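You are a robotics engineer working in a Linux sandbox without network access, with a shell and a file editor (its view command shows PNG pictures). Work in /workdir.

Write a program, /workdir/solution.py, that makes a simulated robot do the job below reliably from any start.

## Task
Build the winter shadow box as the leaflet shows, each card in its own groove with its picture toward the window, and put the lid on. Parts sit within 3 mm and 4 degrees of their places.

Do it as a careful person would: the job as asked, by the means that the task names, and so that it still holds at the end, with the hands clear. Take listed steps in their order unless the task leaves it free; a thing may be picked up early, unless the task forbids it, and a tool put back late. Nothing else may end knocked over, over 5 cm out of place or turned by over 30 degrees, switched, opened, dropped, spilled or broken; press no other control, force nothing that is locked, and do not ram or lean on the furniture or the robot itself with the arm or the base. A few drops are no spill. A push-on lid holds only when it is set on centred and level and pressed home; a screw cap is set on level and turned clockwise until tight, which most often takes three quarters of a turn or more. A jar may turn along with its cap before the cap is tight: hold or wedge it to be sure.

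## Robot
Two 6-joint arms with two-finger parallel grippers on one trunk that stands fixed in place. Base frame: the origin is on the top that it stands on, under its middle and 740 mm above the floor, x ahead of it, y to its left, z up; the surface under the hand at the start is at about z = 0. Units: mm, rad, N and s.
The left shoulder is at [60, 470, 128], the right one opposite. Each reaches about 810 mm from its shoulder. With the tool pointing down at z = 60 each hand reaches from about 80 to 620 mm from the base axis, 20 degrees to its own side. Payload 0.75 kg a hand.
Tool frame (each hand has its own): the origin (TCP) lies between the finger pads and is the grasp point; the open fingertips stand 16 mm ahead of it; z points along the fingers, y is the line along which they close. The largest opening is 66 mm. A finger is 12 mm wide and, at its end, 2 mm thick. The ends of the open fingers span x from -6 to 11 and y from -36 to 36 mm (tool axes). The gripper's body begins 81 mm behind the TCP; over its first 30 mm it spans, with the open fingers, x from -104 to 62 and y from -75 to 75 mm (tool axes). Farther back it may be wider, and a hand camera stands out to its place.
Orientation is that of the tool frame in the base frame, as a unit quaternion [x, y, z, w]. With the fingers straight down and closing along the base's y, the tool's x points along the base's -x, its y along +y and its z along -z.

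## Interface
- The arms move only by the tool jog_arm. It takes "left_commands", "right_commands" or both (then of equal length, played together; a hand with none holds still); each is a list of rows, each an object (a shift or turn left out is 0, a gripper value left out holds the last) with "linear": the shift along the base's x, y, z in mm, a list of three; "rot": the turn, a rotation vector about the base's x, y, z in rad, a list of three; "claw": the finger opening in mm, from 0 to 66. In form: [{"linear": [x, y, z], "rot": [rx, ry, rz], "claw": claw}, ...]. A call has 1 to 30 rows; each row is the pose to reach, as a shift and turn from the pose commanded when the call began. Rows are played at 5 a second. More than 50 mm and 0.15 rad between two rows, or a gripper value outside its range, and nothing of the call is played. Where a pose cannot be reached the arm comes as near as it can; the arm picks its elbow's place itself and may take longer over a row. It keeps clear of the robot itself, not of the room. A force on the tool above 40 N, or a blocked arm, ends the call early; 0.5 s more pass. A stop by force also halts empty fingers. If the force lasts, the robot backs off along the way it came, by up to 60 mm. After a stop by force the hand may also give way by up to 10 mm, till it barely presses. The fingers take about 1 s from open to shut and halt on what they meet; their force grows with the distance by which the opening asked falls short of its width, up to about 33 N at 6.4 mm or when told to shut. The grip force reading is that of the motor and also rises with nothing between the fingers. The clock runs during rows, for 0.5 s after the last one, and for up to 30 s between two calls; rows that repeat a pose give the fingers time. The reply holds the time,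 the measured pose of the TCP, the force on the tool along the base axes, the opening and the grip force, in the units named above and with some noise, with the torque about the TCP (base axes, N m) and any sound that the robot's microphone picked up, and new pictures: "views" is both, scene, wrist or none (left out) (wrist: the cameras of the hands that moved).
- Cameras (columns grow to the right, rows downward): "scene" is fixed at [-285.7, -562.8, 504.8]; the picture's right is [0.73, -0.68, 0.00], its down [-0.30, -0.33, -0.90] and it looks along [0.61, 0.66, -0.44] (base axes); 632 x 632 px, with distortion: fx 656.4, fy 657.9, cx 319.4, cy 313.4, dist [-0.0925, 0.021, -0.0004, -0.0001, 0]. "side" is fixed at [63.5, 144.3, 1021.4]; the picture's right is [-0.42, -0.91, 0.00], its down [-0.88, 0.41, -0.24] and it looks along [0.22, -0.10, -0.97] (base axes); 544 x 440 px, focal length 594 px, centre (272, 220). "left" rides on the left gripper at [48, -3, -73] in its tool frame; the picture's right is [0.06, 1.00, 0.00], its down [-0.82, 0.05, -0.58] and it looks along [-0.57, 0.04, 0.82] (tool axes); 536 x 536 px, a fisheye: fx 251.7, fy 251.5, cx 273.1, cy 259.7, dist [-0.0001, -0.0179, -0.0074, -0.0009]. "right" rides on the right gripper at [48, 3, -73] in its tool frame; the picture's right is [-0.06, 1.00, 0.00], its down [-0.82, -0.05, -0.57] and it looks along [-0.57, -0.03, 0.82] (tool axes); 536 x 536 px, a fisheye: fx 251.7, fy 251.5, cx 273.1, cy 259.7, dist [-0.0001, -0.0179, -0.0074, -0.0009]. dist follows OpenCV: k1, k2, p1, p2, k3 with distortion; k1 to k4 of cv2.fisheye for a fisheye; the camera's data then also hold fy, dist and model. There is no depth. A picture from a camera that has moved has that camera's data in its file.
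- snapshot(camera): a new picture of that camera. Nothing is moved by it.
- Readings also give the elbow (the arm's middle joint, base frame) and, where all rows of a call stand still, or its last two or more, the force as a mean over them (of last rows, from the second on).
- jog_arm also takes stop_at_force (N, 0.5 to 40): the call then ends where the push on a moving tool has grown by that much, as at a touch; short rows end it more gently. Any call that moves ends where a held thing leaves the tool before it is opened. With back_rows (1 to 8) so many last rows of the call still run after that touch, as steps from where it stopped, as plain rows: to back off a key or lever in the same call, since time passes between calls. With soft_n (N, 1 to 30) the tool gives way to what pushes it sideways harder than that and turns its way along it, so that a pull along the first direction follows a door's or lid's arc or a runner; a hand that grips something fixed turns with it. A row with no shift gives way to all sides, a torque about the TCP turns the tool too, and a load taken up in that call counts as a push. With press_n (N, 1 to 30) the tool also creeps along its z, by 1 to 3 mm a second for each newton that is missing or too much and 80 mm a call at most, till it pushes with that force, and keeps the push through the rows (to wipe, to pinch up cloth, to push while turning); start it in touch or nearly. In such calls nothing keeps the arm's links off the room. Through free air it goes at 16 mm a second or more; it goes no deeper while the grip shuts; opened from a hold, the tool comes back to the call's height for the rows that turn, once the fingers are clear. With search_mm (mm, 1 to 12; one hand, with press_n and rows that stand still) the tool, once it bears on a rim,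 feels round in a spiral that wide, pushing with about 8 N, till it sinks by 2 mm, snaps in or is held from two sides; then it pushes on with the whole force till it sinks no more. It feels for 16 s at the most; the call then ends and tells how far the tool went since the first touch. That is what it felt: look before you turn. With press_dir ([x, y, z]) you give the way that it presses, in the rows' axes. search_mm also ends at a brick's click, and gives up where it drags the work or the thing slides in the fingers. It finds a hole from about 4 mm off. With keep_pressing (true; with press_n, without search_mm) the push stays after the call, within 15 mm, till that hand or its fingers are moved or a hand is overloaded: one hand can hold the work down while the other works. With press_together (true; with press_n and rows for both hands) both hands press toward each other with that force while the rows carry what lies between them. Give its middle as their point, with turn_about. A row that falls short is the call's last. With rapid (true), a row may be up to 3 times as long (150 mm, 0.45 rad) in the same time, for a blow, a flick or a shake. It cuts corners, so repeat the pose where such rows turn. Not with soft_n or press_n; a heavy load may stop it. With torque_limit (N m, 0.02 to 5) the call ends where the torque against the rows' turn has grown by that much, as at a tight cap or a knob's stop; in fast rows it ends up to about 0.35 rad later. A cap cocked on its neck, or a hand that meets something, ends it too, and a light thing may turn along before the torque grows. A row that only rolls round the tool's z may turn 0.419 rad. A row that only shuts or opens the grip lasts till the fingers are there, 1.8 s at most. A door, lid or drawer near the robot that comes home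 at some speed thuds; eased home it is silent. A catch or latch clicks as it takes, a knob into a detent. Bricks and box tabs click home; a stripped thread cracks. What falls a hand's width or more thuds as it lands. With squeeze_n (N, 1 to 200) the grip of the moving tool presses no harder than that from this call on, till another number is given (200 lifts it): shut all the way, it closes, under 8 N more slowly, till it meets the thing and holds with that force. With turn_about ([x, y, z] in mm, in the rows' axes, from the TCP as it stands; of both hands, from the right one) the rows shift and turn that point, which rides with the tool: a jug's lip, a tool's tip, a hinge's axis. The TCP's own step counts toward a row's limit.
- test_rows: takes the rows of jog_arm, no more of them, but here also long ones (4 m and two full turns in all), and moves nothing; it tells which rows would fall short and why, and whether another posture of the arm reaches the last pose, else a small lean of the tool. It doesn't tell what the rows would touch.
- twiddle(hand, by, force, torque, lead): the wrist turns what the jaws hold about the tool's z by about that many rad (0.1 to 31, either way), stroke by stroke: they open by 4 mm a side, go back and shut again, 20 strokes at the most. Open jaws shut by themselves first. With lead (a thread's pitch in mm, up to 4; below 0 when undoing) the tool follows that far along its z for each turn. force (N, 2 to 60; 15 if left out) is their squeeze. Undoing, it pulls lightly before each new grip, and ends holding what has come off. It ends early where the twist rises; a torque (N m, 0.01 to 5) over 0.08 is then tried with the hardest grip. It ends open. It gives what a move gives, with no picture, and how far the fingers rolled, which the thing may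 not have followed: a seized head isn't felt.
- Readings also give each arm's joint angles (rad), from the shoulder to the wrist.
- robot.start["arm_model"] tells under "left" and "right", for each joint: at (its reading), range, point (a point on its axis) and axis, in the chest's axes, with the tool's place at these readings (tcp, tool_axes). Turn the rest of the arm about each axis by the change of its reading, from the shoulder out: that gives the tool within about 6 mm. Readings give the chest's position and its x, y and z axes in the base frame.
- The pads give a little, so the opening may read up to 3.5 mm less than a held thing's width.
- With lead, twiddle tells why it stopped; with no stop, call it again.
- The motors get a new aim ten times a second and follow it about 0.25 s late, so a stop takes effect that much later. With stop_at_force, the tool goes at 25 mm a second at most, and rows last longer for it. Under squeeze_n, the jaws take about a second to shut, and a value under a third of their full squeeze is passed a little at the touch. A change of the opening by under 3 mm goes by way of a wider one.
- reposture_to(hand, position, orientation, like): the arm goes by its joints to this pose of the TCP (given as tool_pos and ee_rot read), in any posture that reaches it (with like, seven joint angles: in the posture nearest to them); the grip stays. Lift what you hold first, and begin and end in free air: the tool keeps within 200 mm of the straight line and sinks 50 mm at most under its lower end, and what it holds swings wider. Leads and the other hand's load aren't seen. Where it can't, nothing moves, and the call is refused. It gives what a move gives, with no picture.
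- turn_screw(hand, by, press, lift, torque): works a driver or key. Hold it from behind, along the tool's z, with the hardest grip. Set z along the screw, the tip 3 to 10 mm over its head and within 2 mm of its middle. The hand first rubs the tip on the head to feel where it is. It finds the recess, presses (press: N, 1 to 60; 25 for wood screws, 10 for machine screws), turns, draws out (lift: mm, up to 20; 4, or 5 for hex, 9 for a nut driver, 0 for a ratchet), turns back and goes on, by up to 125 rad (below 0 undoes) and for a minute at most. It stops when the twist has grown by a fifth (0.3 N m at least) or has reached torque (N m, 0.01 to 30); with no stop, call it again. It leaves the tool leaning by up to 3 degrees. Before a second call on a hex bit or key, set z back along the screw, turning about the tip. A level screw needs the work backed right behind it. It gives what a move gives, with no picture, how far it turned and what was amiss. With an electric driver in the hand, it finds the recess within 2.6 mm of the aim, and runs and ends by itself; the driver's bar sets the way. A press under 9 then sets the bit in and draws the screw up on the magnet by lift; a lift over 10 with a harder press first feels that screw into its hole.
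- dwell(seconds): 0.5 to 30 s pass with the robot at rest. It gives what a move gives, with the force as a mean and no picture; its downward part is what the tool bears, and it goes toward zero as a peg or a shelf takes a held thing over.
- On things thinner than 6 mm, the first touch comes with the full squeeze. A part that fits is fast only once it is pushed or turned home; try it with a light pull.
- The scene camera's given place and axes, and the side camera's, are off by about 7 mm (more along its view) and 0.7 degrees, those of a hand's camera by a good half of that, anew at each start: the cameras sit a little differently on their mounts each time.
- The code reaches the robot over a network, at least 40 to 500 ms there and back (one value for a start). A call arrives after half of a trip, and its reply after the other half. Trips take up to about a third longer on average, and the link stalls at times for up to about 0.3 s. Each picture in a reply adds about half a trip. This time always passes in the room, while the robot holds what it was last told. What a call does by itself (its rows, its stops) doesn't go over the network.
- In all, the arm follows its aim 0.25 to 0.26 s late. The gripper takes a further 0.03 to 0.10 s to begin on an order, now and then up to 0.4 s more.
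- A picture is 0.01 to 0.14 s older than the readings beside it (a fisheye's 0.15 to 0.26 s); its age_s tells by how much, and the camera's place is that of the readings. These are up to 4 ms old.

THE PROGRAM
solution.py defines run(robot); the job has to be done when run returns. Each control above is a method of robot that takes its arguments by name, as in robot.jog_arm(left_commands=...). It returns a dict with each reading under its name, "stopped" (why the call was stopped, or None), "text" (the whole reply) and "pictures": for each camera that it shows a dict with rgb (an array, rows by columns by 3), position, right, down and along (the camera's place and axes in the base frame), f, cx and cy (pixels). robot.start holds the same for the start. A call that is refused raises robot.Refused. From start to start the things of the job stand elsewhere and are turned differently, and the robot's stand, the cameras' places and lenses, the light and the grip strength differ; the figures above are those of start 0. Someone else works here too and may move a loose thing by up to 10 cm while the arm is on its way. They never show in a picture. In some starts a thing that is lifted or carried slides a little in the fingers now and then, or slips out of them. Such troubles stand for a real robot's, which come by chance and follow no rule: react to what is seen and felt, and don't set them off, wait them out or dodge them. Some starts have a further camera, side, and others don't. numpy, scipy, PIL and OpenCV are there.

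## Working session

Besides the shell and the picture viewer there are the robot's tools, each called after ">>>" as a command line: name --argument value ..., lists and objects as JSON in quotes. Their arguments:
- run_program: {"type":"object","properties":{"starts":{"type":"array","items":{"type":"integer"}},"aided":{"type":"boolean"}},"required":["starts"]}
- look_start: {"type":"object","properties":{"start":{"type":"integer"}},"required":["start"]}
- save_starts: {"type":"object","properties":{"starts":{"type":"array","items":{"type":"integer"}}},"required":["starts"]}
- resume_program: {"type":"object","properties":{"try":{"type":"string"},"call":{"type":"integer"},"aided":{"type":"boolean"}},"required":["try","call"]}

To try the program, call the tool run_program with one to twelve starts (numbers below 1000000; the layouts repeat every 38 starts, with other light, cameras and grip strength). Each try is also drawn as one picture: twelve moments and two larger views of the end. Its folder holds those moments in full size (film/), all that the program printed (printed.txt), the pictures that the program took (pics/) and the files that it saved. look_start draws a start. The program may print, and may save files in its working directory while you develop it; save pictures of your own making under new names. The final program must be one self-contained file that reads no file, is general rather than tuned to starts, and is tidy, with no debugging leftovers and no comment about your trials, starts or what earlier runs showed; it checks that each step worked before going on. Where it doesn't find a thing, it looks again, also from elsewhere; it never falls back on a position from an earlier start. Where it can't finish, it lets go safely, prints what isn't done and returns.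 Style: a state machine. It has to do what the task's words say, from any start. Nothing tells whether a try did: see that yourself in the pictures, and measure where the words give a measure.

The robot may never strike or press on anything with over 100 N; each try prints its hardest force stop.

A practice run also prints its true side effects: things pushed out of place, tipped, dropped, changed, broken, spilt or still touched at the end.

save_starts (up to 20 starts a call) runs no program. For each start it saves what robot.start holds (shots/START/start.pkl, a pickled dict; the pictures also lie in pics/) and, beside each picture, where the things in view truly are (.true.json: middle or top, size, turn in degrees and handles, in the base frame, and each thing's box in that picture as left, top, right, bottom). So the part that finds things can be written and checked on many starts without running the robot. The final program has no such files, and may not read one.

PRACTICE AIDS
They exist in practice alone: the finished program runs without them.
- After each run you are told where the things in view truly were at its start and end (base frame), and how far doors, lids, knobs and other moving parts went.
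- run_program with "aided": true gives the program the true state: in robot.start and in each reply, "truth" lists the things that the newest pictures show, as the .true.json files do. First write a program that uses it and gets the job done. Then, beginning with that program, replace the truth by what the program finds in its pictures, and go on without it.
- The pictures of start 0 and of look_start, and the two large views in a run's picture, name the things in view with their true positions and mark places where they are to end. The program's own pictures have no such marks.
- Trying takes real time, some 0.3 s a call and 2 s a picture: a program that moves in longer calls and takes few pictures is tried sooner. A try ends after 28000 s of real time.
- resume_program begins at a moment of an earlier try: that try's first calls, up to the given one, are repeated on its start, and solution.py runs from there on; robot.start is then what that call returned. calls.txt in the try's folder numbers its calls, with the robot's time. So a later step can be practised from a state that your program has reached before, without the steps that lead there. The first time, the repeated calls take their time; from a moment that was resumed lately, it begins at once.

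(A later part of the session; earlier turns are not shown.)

```bash
cd /workdir && cat src/g_room.py src/h_cards.py
```

```text
# ------------------------------------------------------------------ finding things and keeping clear of them

FINGER_BALLS = np.array([(3, s * y, z, r) for s in (-1, 1) for y, z, r in ((1, 10, 7), (6, -15, 15))]
                        + [(x, s * 14, -50, 19) for s in (-1, 1) for x in (-16, 11)], float)
BODY_BALLS = np.array([(x, y, -98, 24) for x in (-20, 8) for y in (-56, -20, 20, 56)]
                      + [(53, 0, -86, 18), (-60, 0, -115, 30), (-92, 0, -118, 34), (0, 0, -150, 48), (0, 0, -200, 45)], float)
POST = [(pose(), ((-45, -45, 0), (45, 45, 100))), (pose(100 * Z) @ turn(-18 * DEG * Y), ((-25, -25, 0), (25, 25, 600)))]
GOOD_FIT, FAIR_FIT, WEAK_FIT = 0.64, 0.5, 0.3


def hand_axes(heading, tilt=0.0, lean=0.0):
    """Fingers down and tilted toward heading, the camera on the side away from it; lean is across that."""
    return turn(heading * Z) @ turn(-tilt * Y) @ turn(lean * X) @ turn(np.pi * Y)


def arm_balls(arm, q, width, load=None):
    """Middles and radii of balls that cover the fingers (tips first), the hand, its load and the forearm."""
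    balls = np.vstack([FINGER_BALLS + np.outer(np.sign(FINGER_BALLS[:, 1]), (0, width / 2, 0, 0)), BODY_BALLS])
    if load is not None:
        balls = np.vstack([balls, np.c_[apply(load.pose, load.outline), np.ones(len(load.outline))]])
    T = arm.tool(q)
    elbow = apply(arm.chain.links(q)[3], arm.chain.points[2])
    forearm = np.linspace(apply(T, (0, 0, -WRIST)), elbow, 5)[1:]
    return np.c_[np.vstack([apply(T, balls[:, :3]), forearm]), np.r_[balls[:, 3], [40] * 4]]


def distance_apart(balls, others):
    return (np.linalg.norm(balls[:, None, :3] - others[:, :3], axis=2) - balls[:, None, 3] - others[:, 3]).min()


def distance_to_boxes(balls, boxes):
    distances = []
    for frame, (low, high) in boxes:
        local = apply(inv(frame), balls[:, :3])
        outside = np.maximum(np.subtract(low, local), np.subtract(local, high))
        distances.append(np.linalg.norm(np.maximum(outside, 0), axis=1) + np.minimum(outside.max(1), 0) - balls[:, 3])
    return np.min(distances)


class Room:
    """The two arms, and the things as far as they have been found."""

    def __init__(self, robot):
        self.belief = Belief()
        self.arms = {side: Arm(robot, side, self.belief) for side in ("left", "right")}
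        self.case = Thing("case", case_shape(), (74, 53, RIM), ["rim"])
        self.racks = [Thing("rack", rack_shape([True] * 4), (*RACK[:2], 114), ["top", "block"]) for _ in range(2)]
        self.lid = Thing("lid", lid_shape(), (*LID[:2], KNOB[1]), ["plate"])
        self.things = [self.case, *self.racks, self.lid]

    def other(self, arm):
        return self.arms["right" if arm.side == "left" else "left"]

    # ---- clearance

    def obstacles(self):
        """Boxes round the post, the table, the things, and the leaflet that leans back behind them."""
        found = [t for t in self.things if t.pose is not None]
        boxes = [*POST, (pose(), ((-2000, -2000, -500), (2000, 2000, 0 if len(found) == len(self.things) else 150)))]
        boxes += [(t.pose, ((-t.size[0], -t.size[1], 0), t.size)) for t in found]
        corners = [apply(t.pose, grid((-1, 1), (-1, 1), [0]) * t.size) for t in found if t is not self.lid]
        corners = np.vstack([[400, 0, 0], *corners])
        foot = pose((corners[:, 0].max() + 12, corners[:, 1].min() - 20, 0))
        return boxes + [(foot @ turn(31 * DEG * Y), ((0, 0, 0), (2000, 2000, 335)))]

    def clearance(self, arm, q, obstacles=None):
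        balls = arm_balls(arm, q, arm.width, arm.load)
        other = self.other(arm)
        return min(distance_apart(balls, arm_balls(other, other.q, other.width, other.load)) - 10,
                   distance_to_boxes(balls, obstacles or self.obstacles()))

    def route(self, arm, start, goal, depth=3):
        """Joint readings from start to goal, lifted over whatever is in the way; None if that does not do."""
        obstacles = self.obstacles()
        count = int(np.abs((goal - start) * [16, 16, 14, 9, 9, 8]).max()) + 1
        path = np.linspace(start, goal, count + 1)
        clear = np.array([self.clearance(arm, q, obstacles) for q in path])
        wanted = np.minimum(np.interp(np.arange(count + 1), [0, 2, max(count - 2, 2.1), max(count, 2.2)],
                                      [clear[0] - 3, 18, 18, clear[-1] - 3]), 18)
        worst = (clear - wanted).argmin()
        if clear[worst] >= wanted[worst] or worst in (0, count):
            return list(path[1:])
        if depth == 0:
            return list(path[1:]) if clear[worst] >= min(4, clear[0] - 3, clear[-1] - 3) else None
        nudges = [(0, -a, b, 0, -c, 0) for a in (0.06, 0.15, 0.3) for b in (-0.1, 0, 0.1, 0.25) for c in (0, 0.2)]
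        choices = [path[worst] + nudge for nudge in np.array(nudges) if arm.chain.room(path[worst] + nudge) > 0.03]
        via = max(choices or [path[worst]],
                  key=lambda q: min(self.clearance(arm, q, obstacles), 35) - 20 * np.linalg.norm(q - path[worst]))
        return self.route_via(arm, start, via, goal, depth - 1) if self.clearance(arm, via, obstacles) > 4 else None

    def route_via(self, arm, start, via, goal, depth):
        there = self.route(arm, start, via, depth)
        onward = there and self.route(arm, via, goal, depth)
        return onward and there + onward

    def detour(self, arm, start, goal):
        """A route by way of a roomy place some way from its start or its goal, or None."""
        steps = grid((-1, 0, 1), (-1, 0, 1), (0, 1)) * np.array([120, 240])[:, None, None]
        vias = (arm.solve(pose(step) @ arm.tool(q), q) for q in (start, goal) for step in steps.reshape(-1, 3))
        vias = [q for q in vias if q is not None and arm.chain.room(q) > 0.03 and self.clearance(arm, q) > 25]
        vias.sort(key=lambda q: np.linalg.norm(q - start) + np.linalg.norm(q - goal))
        return next(filter(None, (self.route_via(arm, start, via, goal, 2) for via in vias)), None)

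    def travel(self, arm, goal, claw=None):
        q = arm.solve(goal)
        if q is None or arm.chain.room(q) < 0:
            raise Trouble(f"the {arm.side} arm cannot reach")
        path = self.route(arm, arm.q, q) or self.detour(arm, arm.q, q)
        if path is None:
            raise Trouble(f"the {arm.side} arm has no free way")
        arm.follow(path, claw)

    def park(self, arm):
        out = 1 if arm.side == "left" else -1
        goal = pose((250, 500 * out, 330)) @ hand_axes(0, 10 * DEG)
        if np.linalg.norm(gap(arm.tool(), goal)[:3]) > 60:
            self.travel(arm, goal)

    def rise(self, arm):
        """Lifts the hand and its load straight up till they are over all things, or as far as the arm reaches."""
        balls = arm_balls(arm, arm.q, arm.width, arm.load)[:-4]
        for height in np.arange(150 - (balls[:, 2] - balls[:, 3]).min(), 3, -10):
            if arm.room(raised(arm.tool(), height)) > 0.02:
                return arm.go(raised(arm.tool(), height), pace=8, learn=False)

    def is_free(self, arm, goal):
        q = arm.solve(goal)
        return q is not None and arm.chain.room(q) > 0.1 and self.clearance(arm, q) > 25

    def vantage(self, arm, point, distance, headings, tilts=(0, 12, 25, 40)):
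        """A free pose from which the arm's camera has point in the middle of its open view."""
        for tilt in tilts:
            for heading in headings:
                away = unit((point - arm.chain.shoulder) * [1, 1, 0])
                axes = turn(np.cross(away, Z) * tilt * DEG) @ hand_axes(heading)
                goal = pose(point - apply(axes, arm.mount[:3, 3] + [-0.08 * distance, 0, distance])) @ axes
                if self.is_free(arm, goal):
                    return goal
        return None

    def face_views(self, arm, T, skews, tilts):
        """Free poses, each unlike the others, from which the arm's camera looks at T from before or behind."""
        goals = []
        for skew, distance, tilt, way, side in grid(skews, (190, 250), tilts, (1, -1), (1, -1)):
            axes = hand_axes(yaw_of(T) + (90 * side + way * skew) * DEG, tilt * DEG)
            goal = pose(T[:3, 3] - apply(axes, arm.mount[:3, 3] + [-0.14 * distance, 0, distance])) @ axes
            if all(np.linalg.norm(gap(goal, other)[3:]) > 0.35 for other in goals) and self.is_free(arm, goal):
                goals.append(goal)
        return goals

    # ---- looking

    def calibrate_hand(self, arm):
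        """Finds where the camera sits on the hand, from the fingers in its picture."""
        fit = best_fit(arm.snapshot(), finger_shape(arm.width), inv(arm.mount), np.zeros(0),
                       spread(3, 0.3, about=arm.mount[:3, 3]))
        print('  fingers', round(fit.score, 2), to_six(inv(arm.mount) @ inv(fit.pose))[:3]) #D
        if fit.score > FAIR_FIT:
            arm.mount = inv(fit.pose)

    def blockers(self, arm, thing):
        """Boxes that may hide the thing from the arm's camera."""
        to_camera = inv(arm.camera())
        boxes = [(to_camera @ t.pose, t.shape.boxes) for t in self.things if t.pose is not None and t is not thing]
        return boxes + [(to_camera @ a.tool() @ a.load.pose, a.load.boxes) for a in self.arms.values()
                        if a.load is not None and a.load is not thing]

    def match(self, arm, thing, pic, slid):
        """The fit of a thing within slid mm of its last place, unless one farther off is clearly better."""
        expected, _, covariance = self.belief.expect(arm, thing)
        best = None
        for mm in (slid, 6.0, None):
            if mm is None:
                fit = self.search(arm, pic, thing, thing.pose[:2, 3], 130)
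            else:
                loose = 2 * covariance + variances((mm, mm, 0.3), (0.1, 0.1, 0.4 * mm))
                fit = best_fit(pic, thing.shape, expected, thing.modes, np.linalg.inv(loose), self.blockers(arm, thing))
            if best is None or fit is not None and fit.score > best.score + 0.05 and evidence(fit.support) > evidence(best.support):
                best = fit
            if best.score > GOOD_FIT:
                break
        return best

    def track(self, arm, thing, pic, slid=1.0):
        """Measures a thing at its last place; None if it does not show there."""
        fit = self.match(arm, thing, pic, slid)
        self.belief.loosen(thing, 0.1, 0.03)
        moved = np.linalg.norm(gap(thing.pose, arm.camera() @ fit.pose)[:2])
        sudden = self.belief.surprise(arm, thing, fit) > 25
        if fit.score < FAIR_FIT or sudden and moved > 15:
            print(f'  no {thing.name}: {fit.score:.2f} moved {moved:.0f}'); dev_fit(thing.name, fit, thing.shape) #D
            return None
        if sudden:
            self.belief.loosen(thing, 3 + moved, 1 + 0.5 * moved)
        self.belief.learn(arm, thing, fit)
        return fit

    def measure(self, arm, thing, pic):
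        """Tracks a thing; one that is not there counts as lost."""
        fit = self.track(arm, thing, pic)
        if fit is None:
            raise thing.lost()
        return fit

    def put(self, thing, T):
        """Takes in a thing at the pose at which a hand has it."""
        thing.pose = T
        self.belief.enter(thing, variances(3, 1.5))

    def search(self, arm, pic, thing, centre, radius):
        """The best fit of a thing anywhere within radius of centre, or None."""
        camera, fits = arm.camera(), []
        before = thing.last if thing.pose is None else thing.pose
        for level in thing.levels():
            pivot = pose((0, 0, level[0].a[2]))
            for _, place in sweep(pic, camera, level, centre, radius, np.arange(0, 180, 4) * DEG):
                if any(t is not thing and t.pose is not None and np.linalg.norm(gap(t.pose, place)[:2]) < 90
                       for t in self.things):
                    continue
                H = adjoint(inv(pivot)) @ self.belief.sensitivity(arm, place)
                unsure = np.sqrt(np.diag(H @ self.belief.covariance @ H.T))
                tilt = np.hypot(unsure[3:5] / DEG, 0.8)
                information = spread((3, 3, np.hypot(unsure[2], 2)), (*tilt, 2), about=pivot[:3, 3])
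                for T in (place, place @ turn(np.pi * Z)):
                    if before is None or T[:3, 0] @ before[:3, 0] > 0:
                        fits.append(best_fit(pic, thing.shape, inv(camera) @ T, 0 * thing.modes, information,
                                             self.blockers(arm, thing)))
        return max(fits, key=lambda fit: fit.score, default=None)

    def view_pose(self, arm, thing, distance, headings=None, aside=(0, 0)):
        """A pose from which the arm's camera sees the thing, or None."""
        point = apply(thing.pose, (*aside, 0.7 * thing.size[2]))
        now = yaw_of(arm.tool()) + np.pi
        if headings is None:
            headings = sorted(yaw_of(thing.pose) + np.pi / 2 * np.arange(4), key=lambda h: -np.cos(h - now))
        goals = (self.vantage(arm, point, scale * distance, headings) for scale in (1, 1.25, 1.6))
        return next((goal for goal in goals if goal is not None), None)

    def view(self, arm, thing, distance, headings=None, aside=(0, 0)):
        """Takes the arm's camera to where it sees the thing, and a picture from there."""
        goal = self.view_pose(arm, thing, distance, headings, aside)
        if goal is None:
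            raise Trouble(f"the {arm.side} arm cannot get a view of the {thing.name}")
        self.travel(arm, goal)
        return arm.picture()

    def load_seen(self, arm, pic, holder):
        """The fit, in the base frame, of what the other hand holds; it may have swivelled between the pads."""
        load, hand = holder.load, inv(arm.camera()) @ holder.tool()
        information, blockers = spread(*load.play, about=apply(inv(load.pose), PAD)), self.blockers(arm, load)
        starts = [hand @ about(PAD, angle * DEG * Y) @ load.pose for angle in (0, 7, -7, 14, -14, 21, -21, 28)]
        fit = max((best_fit(pic, load.shape, start, np.zeros(0), information, blockers) for start in starts),
                  key=lambda fit: fit.score)
        print('  load fit', round(fit.score, 2)); dev_fit('load', fit, load.shape) #D
        return fit._replace(pose=arm.camera() @ fit.pose)

    def discover(self, arm, pic, thing, centre, radius):
        """Looks for a thing in the picture, and keeps the find only if a closer look bears it out."""
        fit = self.search(arm, pic, thing, centre, radius)
        if fit is None or not convincing(thing, fit):
            return False
        memory = self.belief.remember()
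        self.belief.place(arm, thing, fit)
        try:
            if self.track(arm, thing, self.view(arm, thing, 230), 3.0):
                return True
        except Stopped:
            raise
        except Trouble:
            pass
        self.belief.recall(memory, thing)
        return False

    def scan(self, arm, spots, wanted):
        """Looks down at one spot after another until the wanted things are found."""
        for spot in spots:
            again = True
            while again and any(t.pose is None for t in wanted):
                out = -np.pi / 2 if arm.side == "left" else np.pi / 2
                goal = self.vantage(arm, np.array([*spot, 60.0]), 340, (out, 0.6 * out, 0))
                if goal is None:
                    break
                self.travel(arm, goal)
                pic, q, again = arm.picture(), arm.q.copy(), False
                for thing in wanted:
                    if thing.pose is None and not again:
                        again = self.discover(arm, pic, thing, spot, 220)
                        if (arm.q != q).any():
                            break


def convincing(thing, fit):
    matched, shown = fit.support.get("knob", (0, 0))
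    return fit.score > 0.56 and (thing.name != "lid" or matched > 0.5 * shown > 0)


# ------------------------------------------------------------------ the cards

# The leaflet's cards from the back wall to the window, each with the tone of its frame against
# the rack's wood: log brightness, red over green and blue over green.
CARDS = {"foil": (0.14, 0.0, 0.05), "sky": (-0.56, -0.42, 0.66), "mountain": (-0.1, 0.07, 0.62),
         "forest": (-0.6, -0.6, -0.1), "village": (-0.41, 0.68, 0.14), "snowman": (0.2, -0.13, 0.21),
         "tree": (-0.58, 0.18, -0.07), "arch": (-0.11, 0.07, -0.41)}
PAD = np.array([2.7, 0, 12.0])


def tone_misfits(pic, rack, fit):
    """For each slot of a rack seen from the front, how far its card's tone is from each of the leaflet's cards."""
    eye, run = inv(fit.pose)[:3, 3], np.linspace(-55, 55, 23)

    def tone(points, lean=0.0):
        points = np.array(points, float)
        uv = pic.project(apply(fit.pose, points[~hidden(points, eye, rack.shape.boxes)] + lean * Y))
        uv = uv[pic.inside(pic.free, uv)]
        if len(uv) < 6:
            raise Trouble("the cards do not show well enough")
        red, green, blue = np.median(pic.sample(pic.log, uv[None])[0], 0)
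        return np.array([(red + green + blue) / 3, red - green, blue - green])

    wood = tone([(x, y, RACK[2]) for x in run for y in (-70, -40, 0, 40)])
    tones = [tone([(x, y - 1, SLOT_FLOOR + CARD_HEIGHT - 5) for x in run], 0.95 * lean) - wood
             for y, lean in zip(SLOTS, fit.modes)]
    return np.linalg.norm((np.array(tones)[:, None] - list(CARDS.values())) * [0.3, 1, 1], axis=2)


def far_corner(pic, card, end):
    """Follows a card's top edge, seen edge-on, away from the camera to where it ends.

    card is the expected pose in the camera's frame. Gives the least and the most pixels by which
    the end may lie beyond the expected corner, or None where the edge does not show.
    """
    def size(colour):
        return np.sqrt(0.35 * colour.mean(-1) ** 2 + 3 * colour.var(-1))

    shifts = np.arange(-45, 30)
    near, far = apply(card, [(end * CARD_HALF, 0, CARD_HEIGHT), (-end * CARD_HALF, 0, CARD_HEIGHT)])
    line = np.linspace(near, far + 1.5 * (far - near), 201)
    run = np.r_[0, np.cumsum(np.linalg.norm(np.diff(pic.project(line), axis=0), axis=1))]
    points = np.column_stack([np.interp(run[80] + shifts, run, column) for column in line.T])
    pixel = np.linalg.norm(points, axis=1)[:, None] / pic.focal[0]
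    uv = np.array([pic.project(points + side * (1 + 2.2 * pixel) * card[:3, 1]) for side in (0, -1, 1)])
    middle, left, right = pic.sample(pic.log, uv)
    behind, bleed = (left + right) / 2, 2 * ndtr(-1 / (1.15 * pixel))
    own = (middle - bleed * behind) / (1 - bleed)
    contrast = np.minimum(size(middle - behind), np.maximum(size(middle - left), size(middle - right)))
    colour, totals = np.median(own[:8], 0), [0.0]
    for k in range(len(shifts)):
        vote = np.clip((min(contrast[k], 0.16) - size(own[k] - colour) * (1 - bleed[k, 0])) / 0.05, -1, 1)
        colour += 0.15 * max(vote, 0) * (own[k] - colour)
        totals.append(totals[-1] + vote)
        if max(totals) > 8 and totals[-1] < max(totals) - 3:
            break
    ends = shifts[0] + np.nonzero(np.array(totals) > max(totals) - 1.5)[0]
    return np.array([ends.min(), ends.max()]) if max(totals) > 8 else None


def in_grip(T, ideal):
    """A card's pose in the tool frame once the pads have turned and shifted it into their own plane."""
    return ideal @ from_six(to_six(inv(ideal) @ T) * [1, 0, 1, 0, 1, 0])


class Load:
    """What a hand holds: its pose in the tool frame, its shape, the box round it, and its play in mm and degrees.

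    For a card, corner is where far_corner finds its end as long as it does not slip; None if that does not show.
    """

    KINDS = {"card": (card_shape(), CARD_BOX, ((4, 1.5, 4), (0.7, 3.5, 0.6))), "lid": (lid_shape(), LID_BOX, (3, 2.5))}

    def __init__(self, kind, T):
        self.shape, box, self.play = self.KINDS[kind]
        self.pose, self.boxes = T, np.array([box], float)
        self.outline = grid(*(np.linspace(a, b, int((b - a) / 40) + 2) for a, b in zip(*box)))
        self.corner = 0.0
```

```bash
cd /workdir && cat src/f_arm.py src/i_plan.py
```

```text
# ------------------------------------------------------------------ the arms

class Trouble(Exception):
    """A step did not work out."""


class Stopped(Trouble):
    """The robot ended a move early."""


class Stuck(Trouble):
    """Trying again would not help."""


class Arm:
    """Moves one hand to true poses. It leads each soft joint by its sag and its friction."""

    SAG = np.array([0, 22, 8.8, 29, 27, 0]) * 1e-3
    DRAG = np.array([2, 8, 5, 2.3, 2.8, 2.2]) * 1e-3
    JERK = 2e-3
    TEAMS = [[j for j in range(6) if n >> j & 1] for n in range(1, 64)]

    def __init__(self, robot, side, belief):
        self.robot, self.side, self.belief = robot, side, belief
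        start = robot.start
        chest = pose(start["chest position"], np.array(start["chest axes"], float).T)
        self.chain = Chain(start["arm_model"][side], chest)
        belief.enter_arm(side)
        self.q = np.array(start[side + "_joint angles"])[JOINTS]
        self.read(start)
        self.trim = np.zeros((2, 6))
        self.aim = self.q + self.lead(self.q, np.zeros(6, int))
        self.command = self.chain.forward(self.aim)
        self.mount = inv(self.read_pose) @ Picture(start["pictures"][side]).read_pose
        self.load, self.in_step = None, False

    def read(self, reply):
        self.read_pose = pose(reply[self.side + "_tool_pos"], Rotation.from_quat(reply[self.side + "_ee_rot"]).as_matrix())
        coarse = np.array(reply[self.side + "_joint angles"])[JOINTS]
        fine = self.chain.inverse(self.read_pose, coarse)
        q = coarse if fine is None else fine
        self.belief.arm_moved(self.side, np.linalg.norm(q - self.q))
        self.q, self.width, self.force = q, reply[self.side + "_width"], np.array(reply[self.side + "_force"])

    def wake(self):
        """Makes a small move to a given pose, after which the commanded pose is known."""
        for step in ((0, 0, 10), (0, 0, -10), (15, 0, -25), (0, 20, -25), (0, -20, -25)):
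            goal = pose(step) @ self.read_pose
            try:
                reply = self.robot.reposture_to(hand=self.side, position=goal[:3, 3].tolist(),
                                                orientation=Rotation.from_matrix(goal[:3, :3]).as_quat().tolist())
            except self.robot.Refused:
                print('  refused', self.side, step) #D
                continue
            self.read(reply)
            self.command = self.read_pose if reply["stopped"] else goal
            self.aim, self.in_step = self.chain.inverse(self.command, self.q), not reply["stopped"]
            return

    def tool(self, q=None):
        offsets, hand = self.belief.offsets(self.side)
        return self.chain.forward((self.q if q is None else q) + offsets) @ hand

    def camera(self):
        return self.tool() @ self.mount

    def solve(self, T, seed=None):
        """Joint readings at which the hand truly is at T, or None."""
        offsets, hand = self.belief.offsets(self.side)
        q = self.chain.inverse(T @ inv(hand), None if seed is None else seed + offsets)
        return None if q is None else q - offsets

    def room(self, T):
        q = self.solve(T)
        return -1.0 if q is None else self.chain.room(q)

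    def jog(self, rows, **options):
        try:
            reply = self.robot.jog_arm(**{self.side + "_commands": rows}, **options)
        except self.robot.Refused as refusal:
            raise Trouble(f"a move was refused: {refusal}") from None
        self.read(reply)
        return reply

    def snapshot(self):
        return Picture(self.jog([{"linear": [0, 0, 0]}], views="wrist")["pictures"][self.side])

    def picture(self):
        pic = self.snapshot()
        pic.leave_out([apply(inv(self.mount), corners) for corners in gripper_outlines(self.width)])
        return pic

    def play(self, aims, claw=None, **options):
        """Sends joint aims as rows; rows are put in between where two lie far apart."""
        poses, last = [], self.command
        for T in map(self.chain.forward, aims):
            step = gap(last, T)
            count = int(max(np.linalg.norm(step[:3]) / 45, np.linalg.norm(step[3:]) / 0.14)) + 1
            poses += [between(last, T, (k + 1) / count) for k in range(count)]
            last = T
        for first in range(0, len(poses), 30):
            part = poses[first:first + 30]
            rows = [{"linear": step[:3].tolist(), "rot": step[3:].tolist()} for step in (gap(self.command, T) for T in part)]
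            for row in rows if claw is not None else ():
                row["claw"] = float(claw)
            reply = self.jog(rows, **options)
            if reply["stopped"]:
                self.command, self.aim, self.in_step = self.read_pose, self.q.copy(), False
                raise Stopped(reply["stopped"])
            self.command = part[-1]
        self.aim = np.array(aims[-1])

    def lead(self, q, heading):
        """How far the aims must lie beyond the joints while these turn the given ways."""
        burden = self.chain.burden(q)
        drag = self.DRAG + 0.01 * SHOULDER * np.abs(burden)
        return heading * drag - self.SAG * burden + np.where(heading, self.trim[(heading + 1) // 2, range(6)], self.trim.mean(0))

    def follow(self, path, claw=None, learn=True, **options):
        """Takes the joints through the readings in path; a joint that need not turn keeps its aim."""
        start, turning_point, heading, aims = self.q.copy(), self.q.copy(), np.zeros(6, int), []
        for q in path:
            moving = np.abs(q - turning_point) > 0.0005
            heading[moving], turning_point[moving] = np.sign(q - turning_point)[moving], q[moving]
            aims.append(np.where(heading, q, start) + self.lead(q, heading))
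        self.play(aims + [aims[-1]], claw, **options)
        if learn:
            short, stuck = path[-1] - self.q, np.abs(self.q - start) < 0.0008
            change = np.where(stuck, 0.5 * short + 0.001 * heading, 0.35 * short) * np.abs(heading)
            self.trim[(heading + 1) // 2, range(6)] += change
            self.trim = np.clip(self.trim, -0.012, 0.012)

    def line(self, goals, pace=12.0):
        """Joint readings along straight lines through the goals, pace mm a row."""
        path, last = [self.q], self.tool()
        for goal in goals:
            step = gap(last, goal)
            count = int(max(np.linalg.norm(step[:3]), 300 * np.linalg.norm(step[3:])) / pace) + 1
            for k in range(count):
                q = self.solve(between(last, goal, (k + 1) / count), path[-1])
                if q is None or self.chain.room(q) < 0:
                    raise Trouble(f"the {self.side} arm cannot reach")
                path.append(q)
            last = goal
        return path[1:]

    def go(self, *goals, pace=12.0, **options):
        self.follow(self.line(goals, pace), **options)

    def levers(self, frame):
        """Shift and turn of a frame that rides on the tool, in its own axes, per turn of each joint."""
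        tool, J = self.chain.jacobian(self.q + self.belief.offsets(self.side)[0])
        return adjoint(inv(self.tool() @ frame) @ pose(tool[:3, 3])) @ J

    def miss(self, goal, frame):
        """What is left to go until a frame that rides on the tool is at goal: mm and degrees in its axes."""
        return to_six(inv(self.tool() @ frame) @ goal) / [1, 1, 1, DEG, DEG, DEG]

    def nudge(self, miss, frame, tolerance, **options):
        """Makes up for a small miss with as few joints as will do, since each joint moves in jerks."""
        J = self.levers(frame) / np.array([1, 1, 1, DEG, DEG, DEG])[:, None] / np.array(tolerance)[:, None]
        wanted, choices = miss / tolerance, []
        for team in self.TEAMS:
            step = np.zeros(6)
            step[team] = np.linalg.solve(J[:, team].T @ J[:, team] + 1e3 * np.eye(len(team)), J[:, team].T @ wanted)
            left = np.maximum(np.abs(wanted - J @ step) - 0.4, 0)
            choices.append((20 * left @ left + ((self.JERK * J[:, team]) ** 2).sum(), step))
        step = min(choices, key=lambda choice: choice[0])[1]
        count = int(np.abs(step).max() / 0.008) + 2
        self.follow(np.linspace(self.q, self.q + step, count + 1)[1:], **options)

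    def settle(self, goal, frame, tolerance, tries=12):
        """Corrects until a frame that rides on the tool is within tolerance of goal."""
        for n in range(tries + 1):
            miss = self.miss(goal, frame)
            if (np.abs(miss) <= np.multiply(tolerance, 1 + 0.1 * max(n - 6, 0))).all():
                return True
            if n < tries:
                self.nudge(miss, frame, tolerance)
        return False

    def grip(self, opening, **options):
        self.play([self.aim] * 3, opening, **options)


# ------------------------------------------------------------------ choosing grips

Grip = namedtuple("Grip", "end tilt offset depth")
Hold = namedtuple("Hold", "arm grip")
TOP_GRIPS = [Grip(end, tilt, offset, 14)
             for tilt, offset in ((0, 32), (10, 25), (15, 20), (20, 20), (-10, 50), (20, 45), (30, 45)) for end in (1, -1)]
SIDE_GRIPS = [Grip(end, tilt, 57, depth) for tilt, depth in ((75, 27), (65, 22), (55, 18)) for end in (1, -1)]
HOVER = 36
MEETINGS = grid((10, 25, 0), (20, 100, -60, 180), (280, 360, 200, 420), np.arange(0, 360, 20))


def grip_pose(grip):
    """The tool in the card's frame: its camera at one end of the card, its body tilted toward that end."""
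    axes = hand_axes(np.pi if grip.end > 0 else 0, grip.tilt * DEG)
    return pose((grip.end * grip.offset, 0, CARD_HEIGHT - grip.depth)) @ axes @ pose((-PAD[0], 0, -16))


def grip_of(held):
    """The grip in which a card lies at a pose in the tool frame."""
    tool = inv(held)
    end, tip = int(np.sign(tool[0, 0])), apply(tool, (PAD[0], 0, 16))
    return Grip(end, np.arctan2(-end * tool[0, 2], -tool[2, 2]) / DEG, end * tip[0], CARD_HEIGHT - tip[2])


def knob_pose(heading, tilt):
    """The tool in the lid's frame."""
    return pose((0, 0, KNOB[1] - 8)) @ hand_axes(heading, tilt * DEG) @ pose((-PAD[0], 0, -8))


def dipped(card, end, degrees):
    """A card's pose, turned in its plane about the lower corner at one end so that the other corner rises."""
    return card @ about((end * CARD_HALF, 0, 0), end * degrees * DEG * Y)


def backed(tool, distance):
    return tool @ pose((0, 0, -distance))


def hands_apart(*holds):
    """The gap between two hands that hold the same card."""
    hand = np.vstack([FINGER_BALLS, BODY_BALLS])
    return distance_apart(*(np.c_[apply(grip_pose(hold.grip), hand[:, :3]), hand[:, 3]] for hold in holds))


class Planner:
    """Finds grips with which the arms can do a step, for the things as they stand now."""

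    def __init__(self, room):
        self.room, self.obstacles = room, room.obstacles()
        self.reached = {}

    def joints(self, arm, tool):
        key = arm.side, tool.tobytes()
        if key not in self.reached:
            self.reached[key] = arm.solve(tool)
        return self.reached[key]

    def balls(self, arm, tool):
        return arm_balls(arm, self.joints(arm, tool), 18)

    def can(self, arm, *tools, margin=0.08, bend=0.0):
        """Whether the arm's joints and its body have room with its hand at each of these poses."""
        for tool in tools:
            q = self.joints(arm, tool)
            if (q is None or arm.chain.room(q) < margin or arm.chain.bend(q) < bend
                    or distance_to_boxes(self.balls(arm, tool)[4:], self.obstacles) < 3):
                return False
        return True

    def aloft(self, hold, card, margin=0.08):
        """The tool's pose for a card held high; the card is dipped as far as the wrist needs."""
        tools = (dipped(card, hold.grip.end, dip) @ grip_pose(hold.grip) for dip in (4, 15, 25))
        return next((tool for tool in tools if self.can(hold.arm, tool, margin=margin)), None)

    def can_pick(self, hold, slot):
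        G = grip_pose(hold.grip)
        return (self.can(hold.arm, slot @ G, raised(slot, hold.grip.depth + HOVER) @ G)
                and self.aloft(hold, raised(slot, 140)) is not None)

    def can_seat(self, hold, seat, margin=0.08, bend=0.0):
        arm, grip = hold
        G = grip_pose(grip)
        return (-16 < grip.tilt < 36 and 4 < grip.depth < 24 and grip.offset < 58
                and self.can(arm, raised(seat, 4) @ G, dipped(raised(seat, 120), grip.end, 4) @ G, margin=margin, bend=bend)
                and self.aloft(hold, raised(seat, 130), margin) is not None)

    def meeting(self, giver, taker):
        """A pose in the air at which one hand can take a card from the other, or None."""
        Gg, Gt = grip_pose(giver.grip), grip_pose(taker.grip)
        if giver.arm is taker.arm or hands_apart(giver, taker) < 15:
            return None
        for margin in (0.3, 0.15):
            for dip, y, x, yaw in MEETINGS:
                card = dipped(standing(x, y, yaw * DEG, 168), taker.grip.end, dip)
                if (self.can(giver.arm, card @ Gg, backed(card @ Gg, 40), margin=margin)
                        and self.can(taker.arm, card @ Gt, card @ pose(30 * Z) @ Gt, margin=margin)
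                        and self.side_views(taker, card)
                        and distance_apart(self.balls(giver.arm, card @ Gg)[-4:], self.balls(taker.arm, card @ Gt)[-4:]) > 60):
                    return card
        return None

    def side_views(self, hold, card):
        """Poses near the grip from which the hand sees the face of a card in the air, the easiest first."""
        tools = (card @ pose((0, aside, 45)) @ grip_pose(hold.grip) for aside in (-90, 90))
        return sorted((tool for tool in tools if self.can(hold.arm, tool)), key=hold.arm.room, reverse=True)

    def holds(self, grips):
        return [Hold(arm, grip) for grip in grips for arm in self.room.arms.values()]

    def chains(self, first, last):
        """Series of holds that lead from one of first to one of last, the shortest first."""
        yield from ([hold] for hold in first if hold in last)
        pairs = sorted(([giver, taker] for taker in last for giver in first), key=lambda pair: -min(hands_apart(*pair), 30))
        yield from (pair for pair in pairs if self.meeting(*pair) is not None)
        for taker in last:
            for middle in self.holds(SIDE_GRIPS):
                if self.meeting(middle, taker) is not None:
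                    yield from ([giver, middle, taker] for giver in first if self.meeting(giver, middle) is not None)

    def chain(self, first, seat):
        """Holds by which a card gets to its seat: few of them, the last with a well bent elbow."""
        for bend, most in ((0.85, 1), (0.7, 1), (0.6, 2), (0, 3)):
            last = [hold for hold in self.holds(TOP_GRIPS) + first if self.can_seat(hold, seat, bend=bend)]
            if most > 1 or set(first) & set(last):
                holds = next(self.chains(first, list(dict.fromkeys(last))), None)
                if holds is not None and len(holds) <= most:
                    return holds
        raise Trouble("no grip takes the card to its groove")

    def lid_move(self, start, goals, arms):
        """An arm, a grip and one of the goals such that the lid can go from start to there; or None."""
        for bend, tilt in grid((0.8, 0.55), (0, 15, 30)):
            choices = []
            for arm in arms:
                for G in (knob_pose(heading, tilt) for heading in np.arange(8) * np.pi / 4):
                    if self.can(arm, start @ G, raised(start, 150 - start[2, 3]) @ G, margin=0.15):
                        choices += [(min(arm.room(start @ G), arm.room(goal @ G)), arm, G, goal) for goal in goals
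                                    if self.can(arm, raised(goal, 11) @ G, margin=0.15, bend=bend)
                                    and self.can(arm, goal @ G, raised(goal, 45) @ G, margin=0.15)]
            if choices:
                return max(choices, key=lambda choice: choice[0])[1:]
        return None
```

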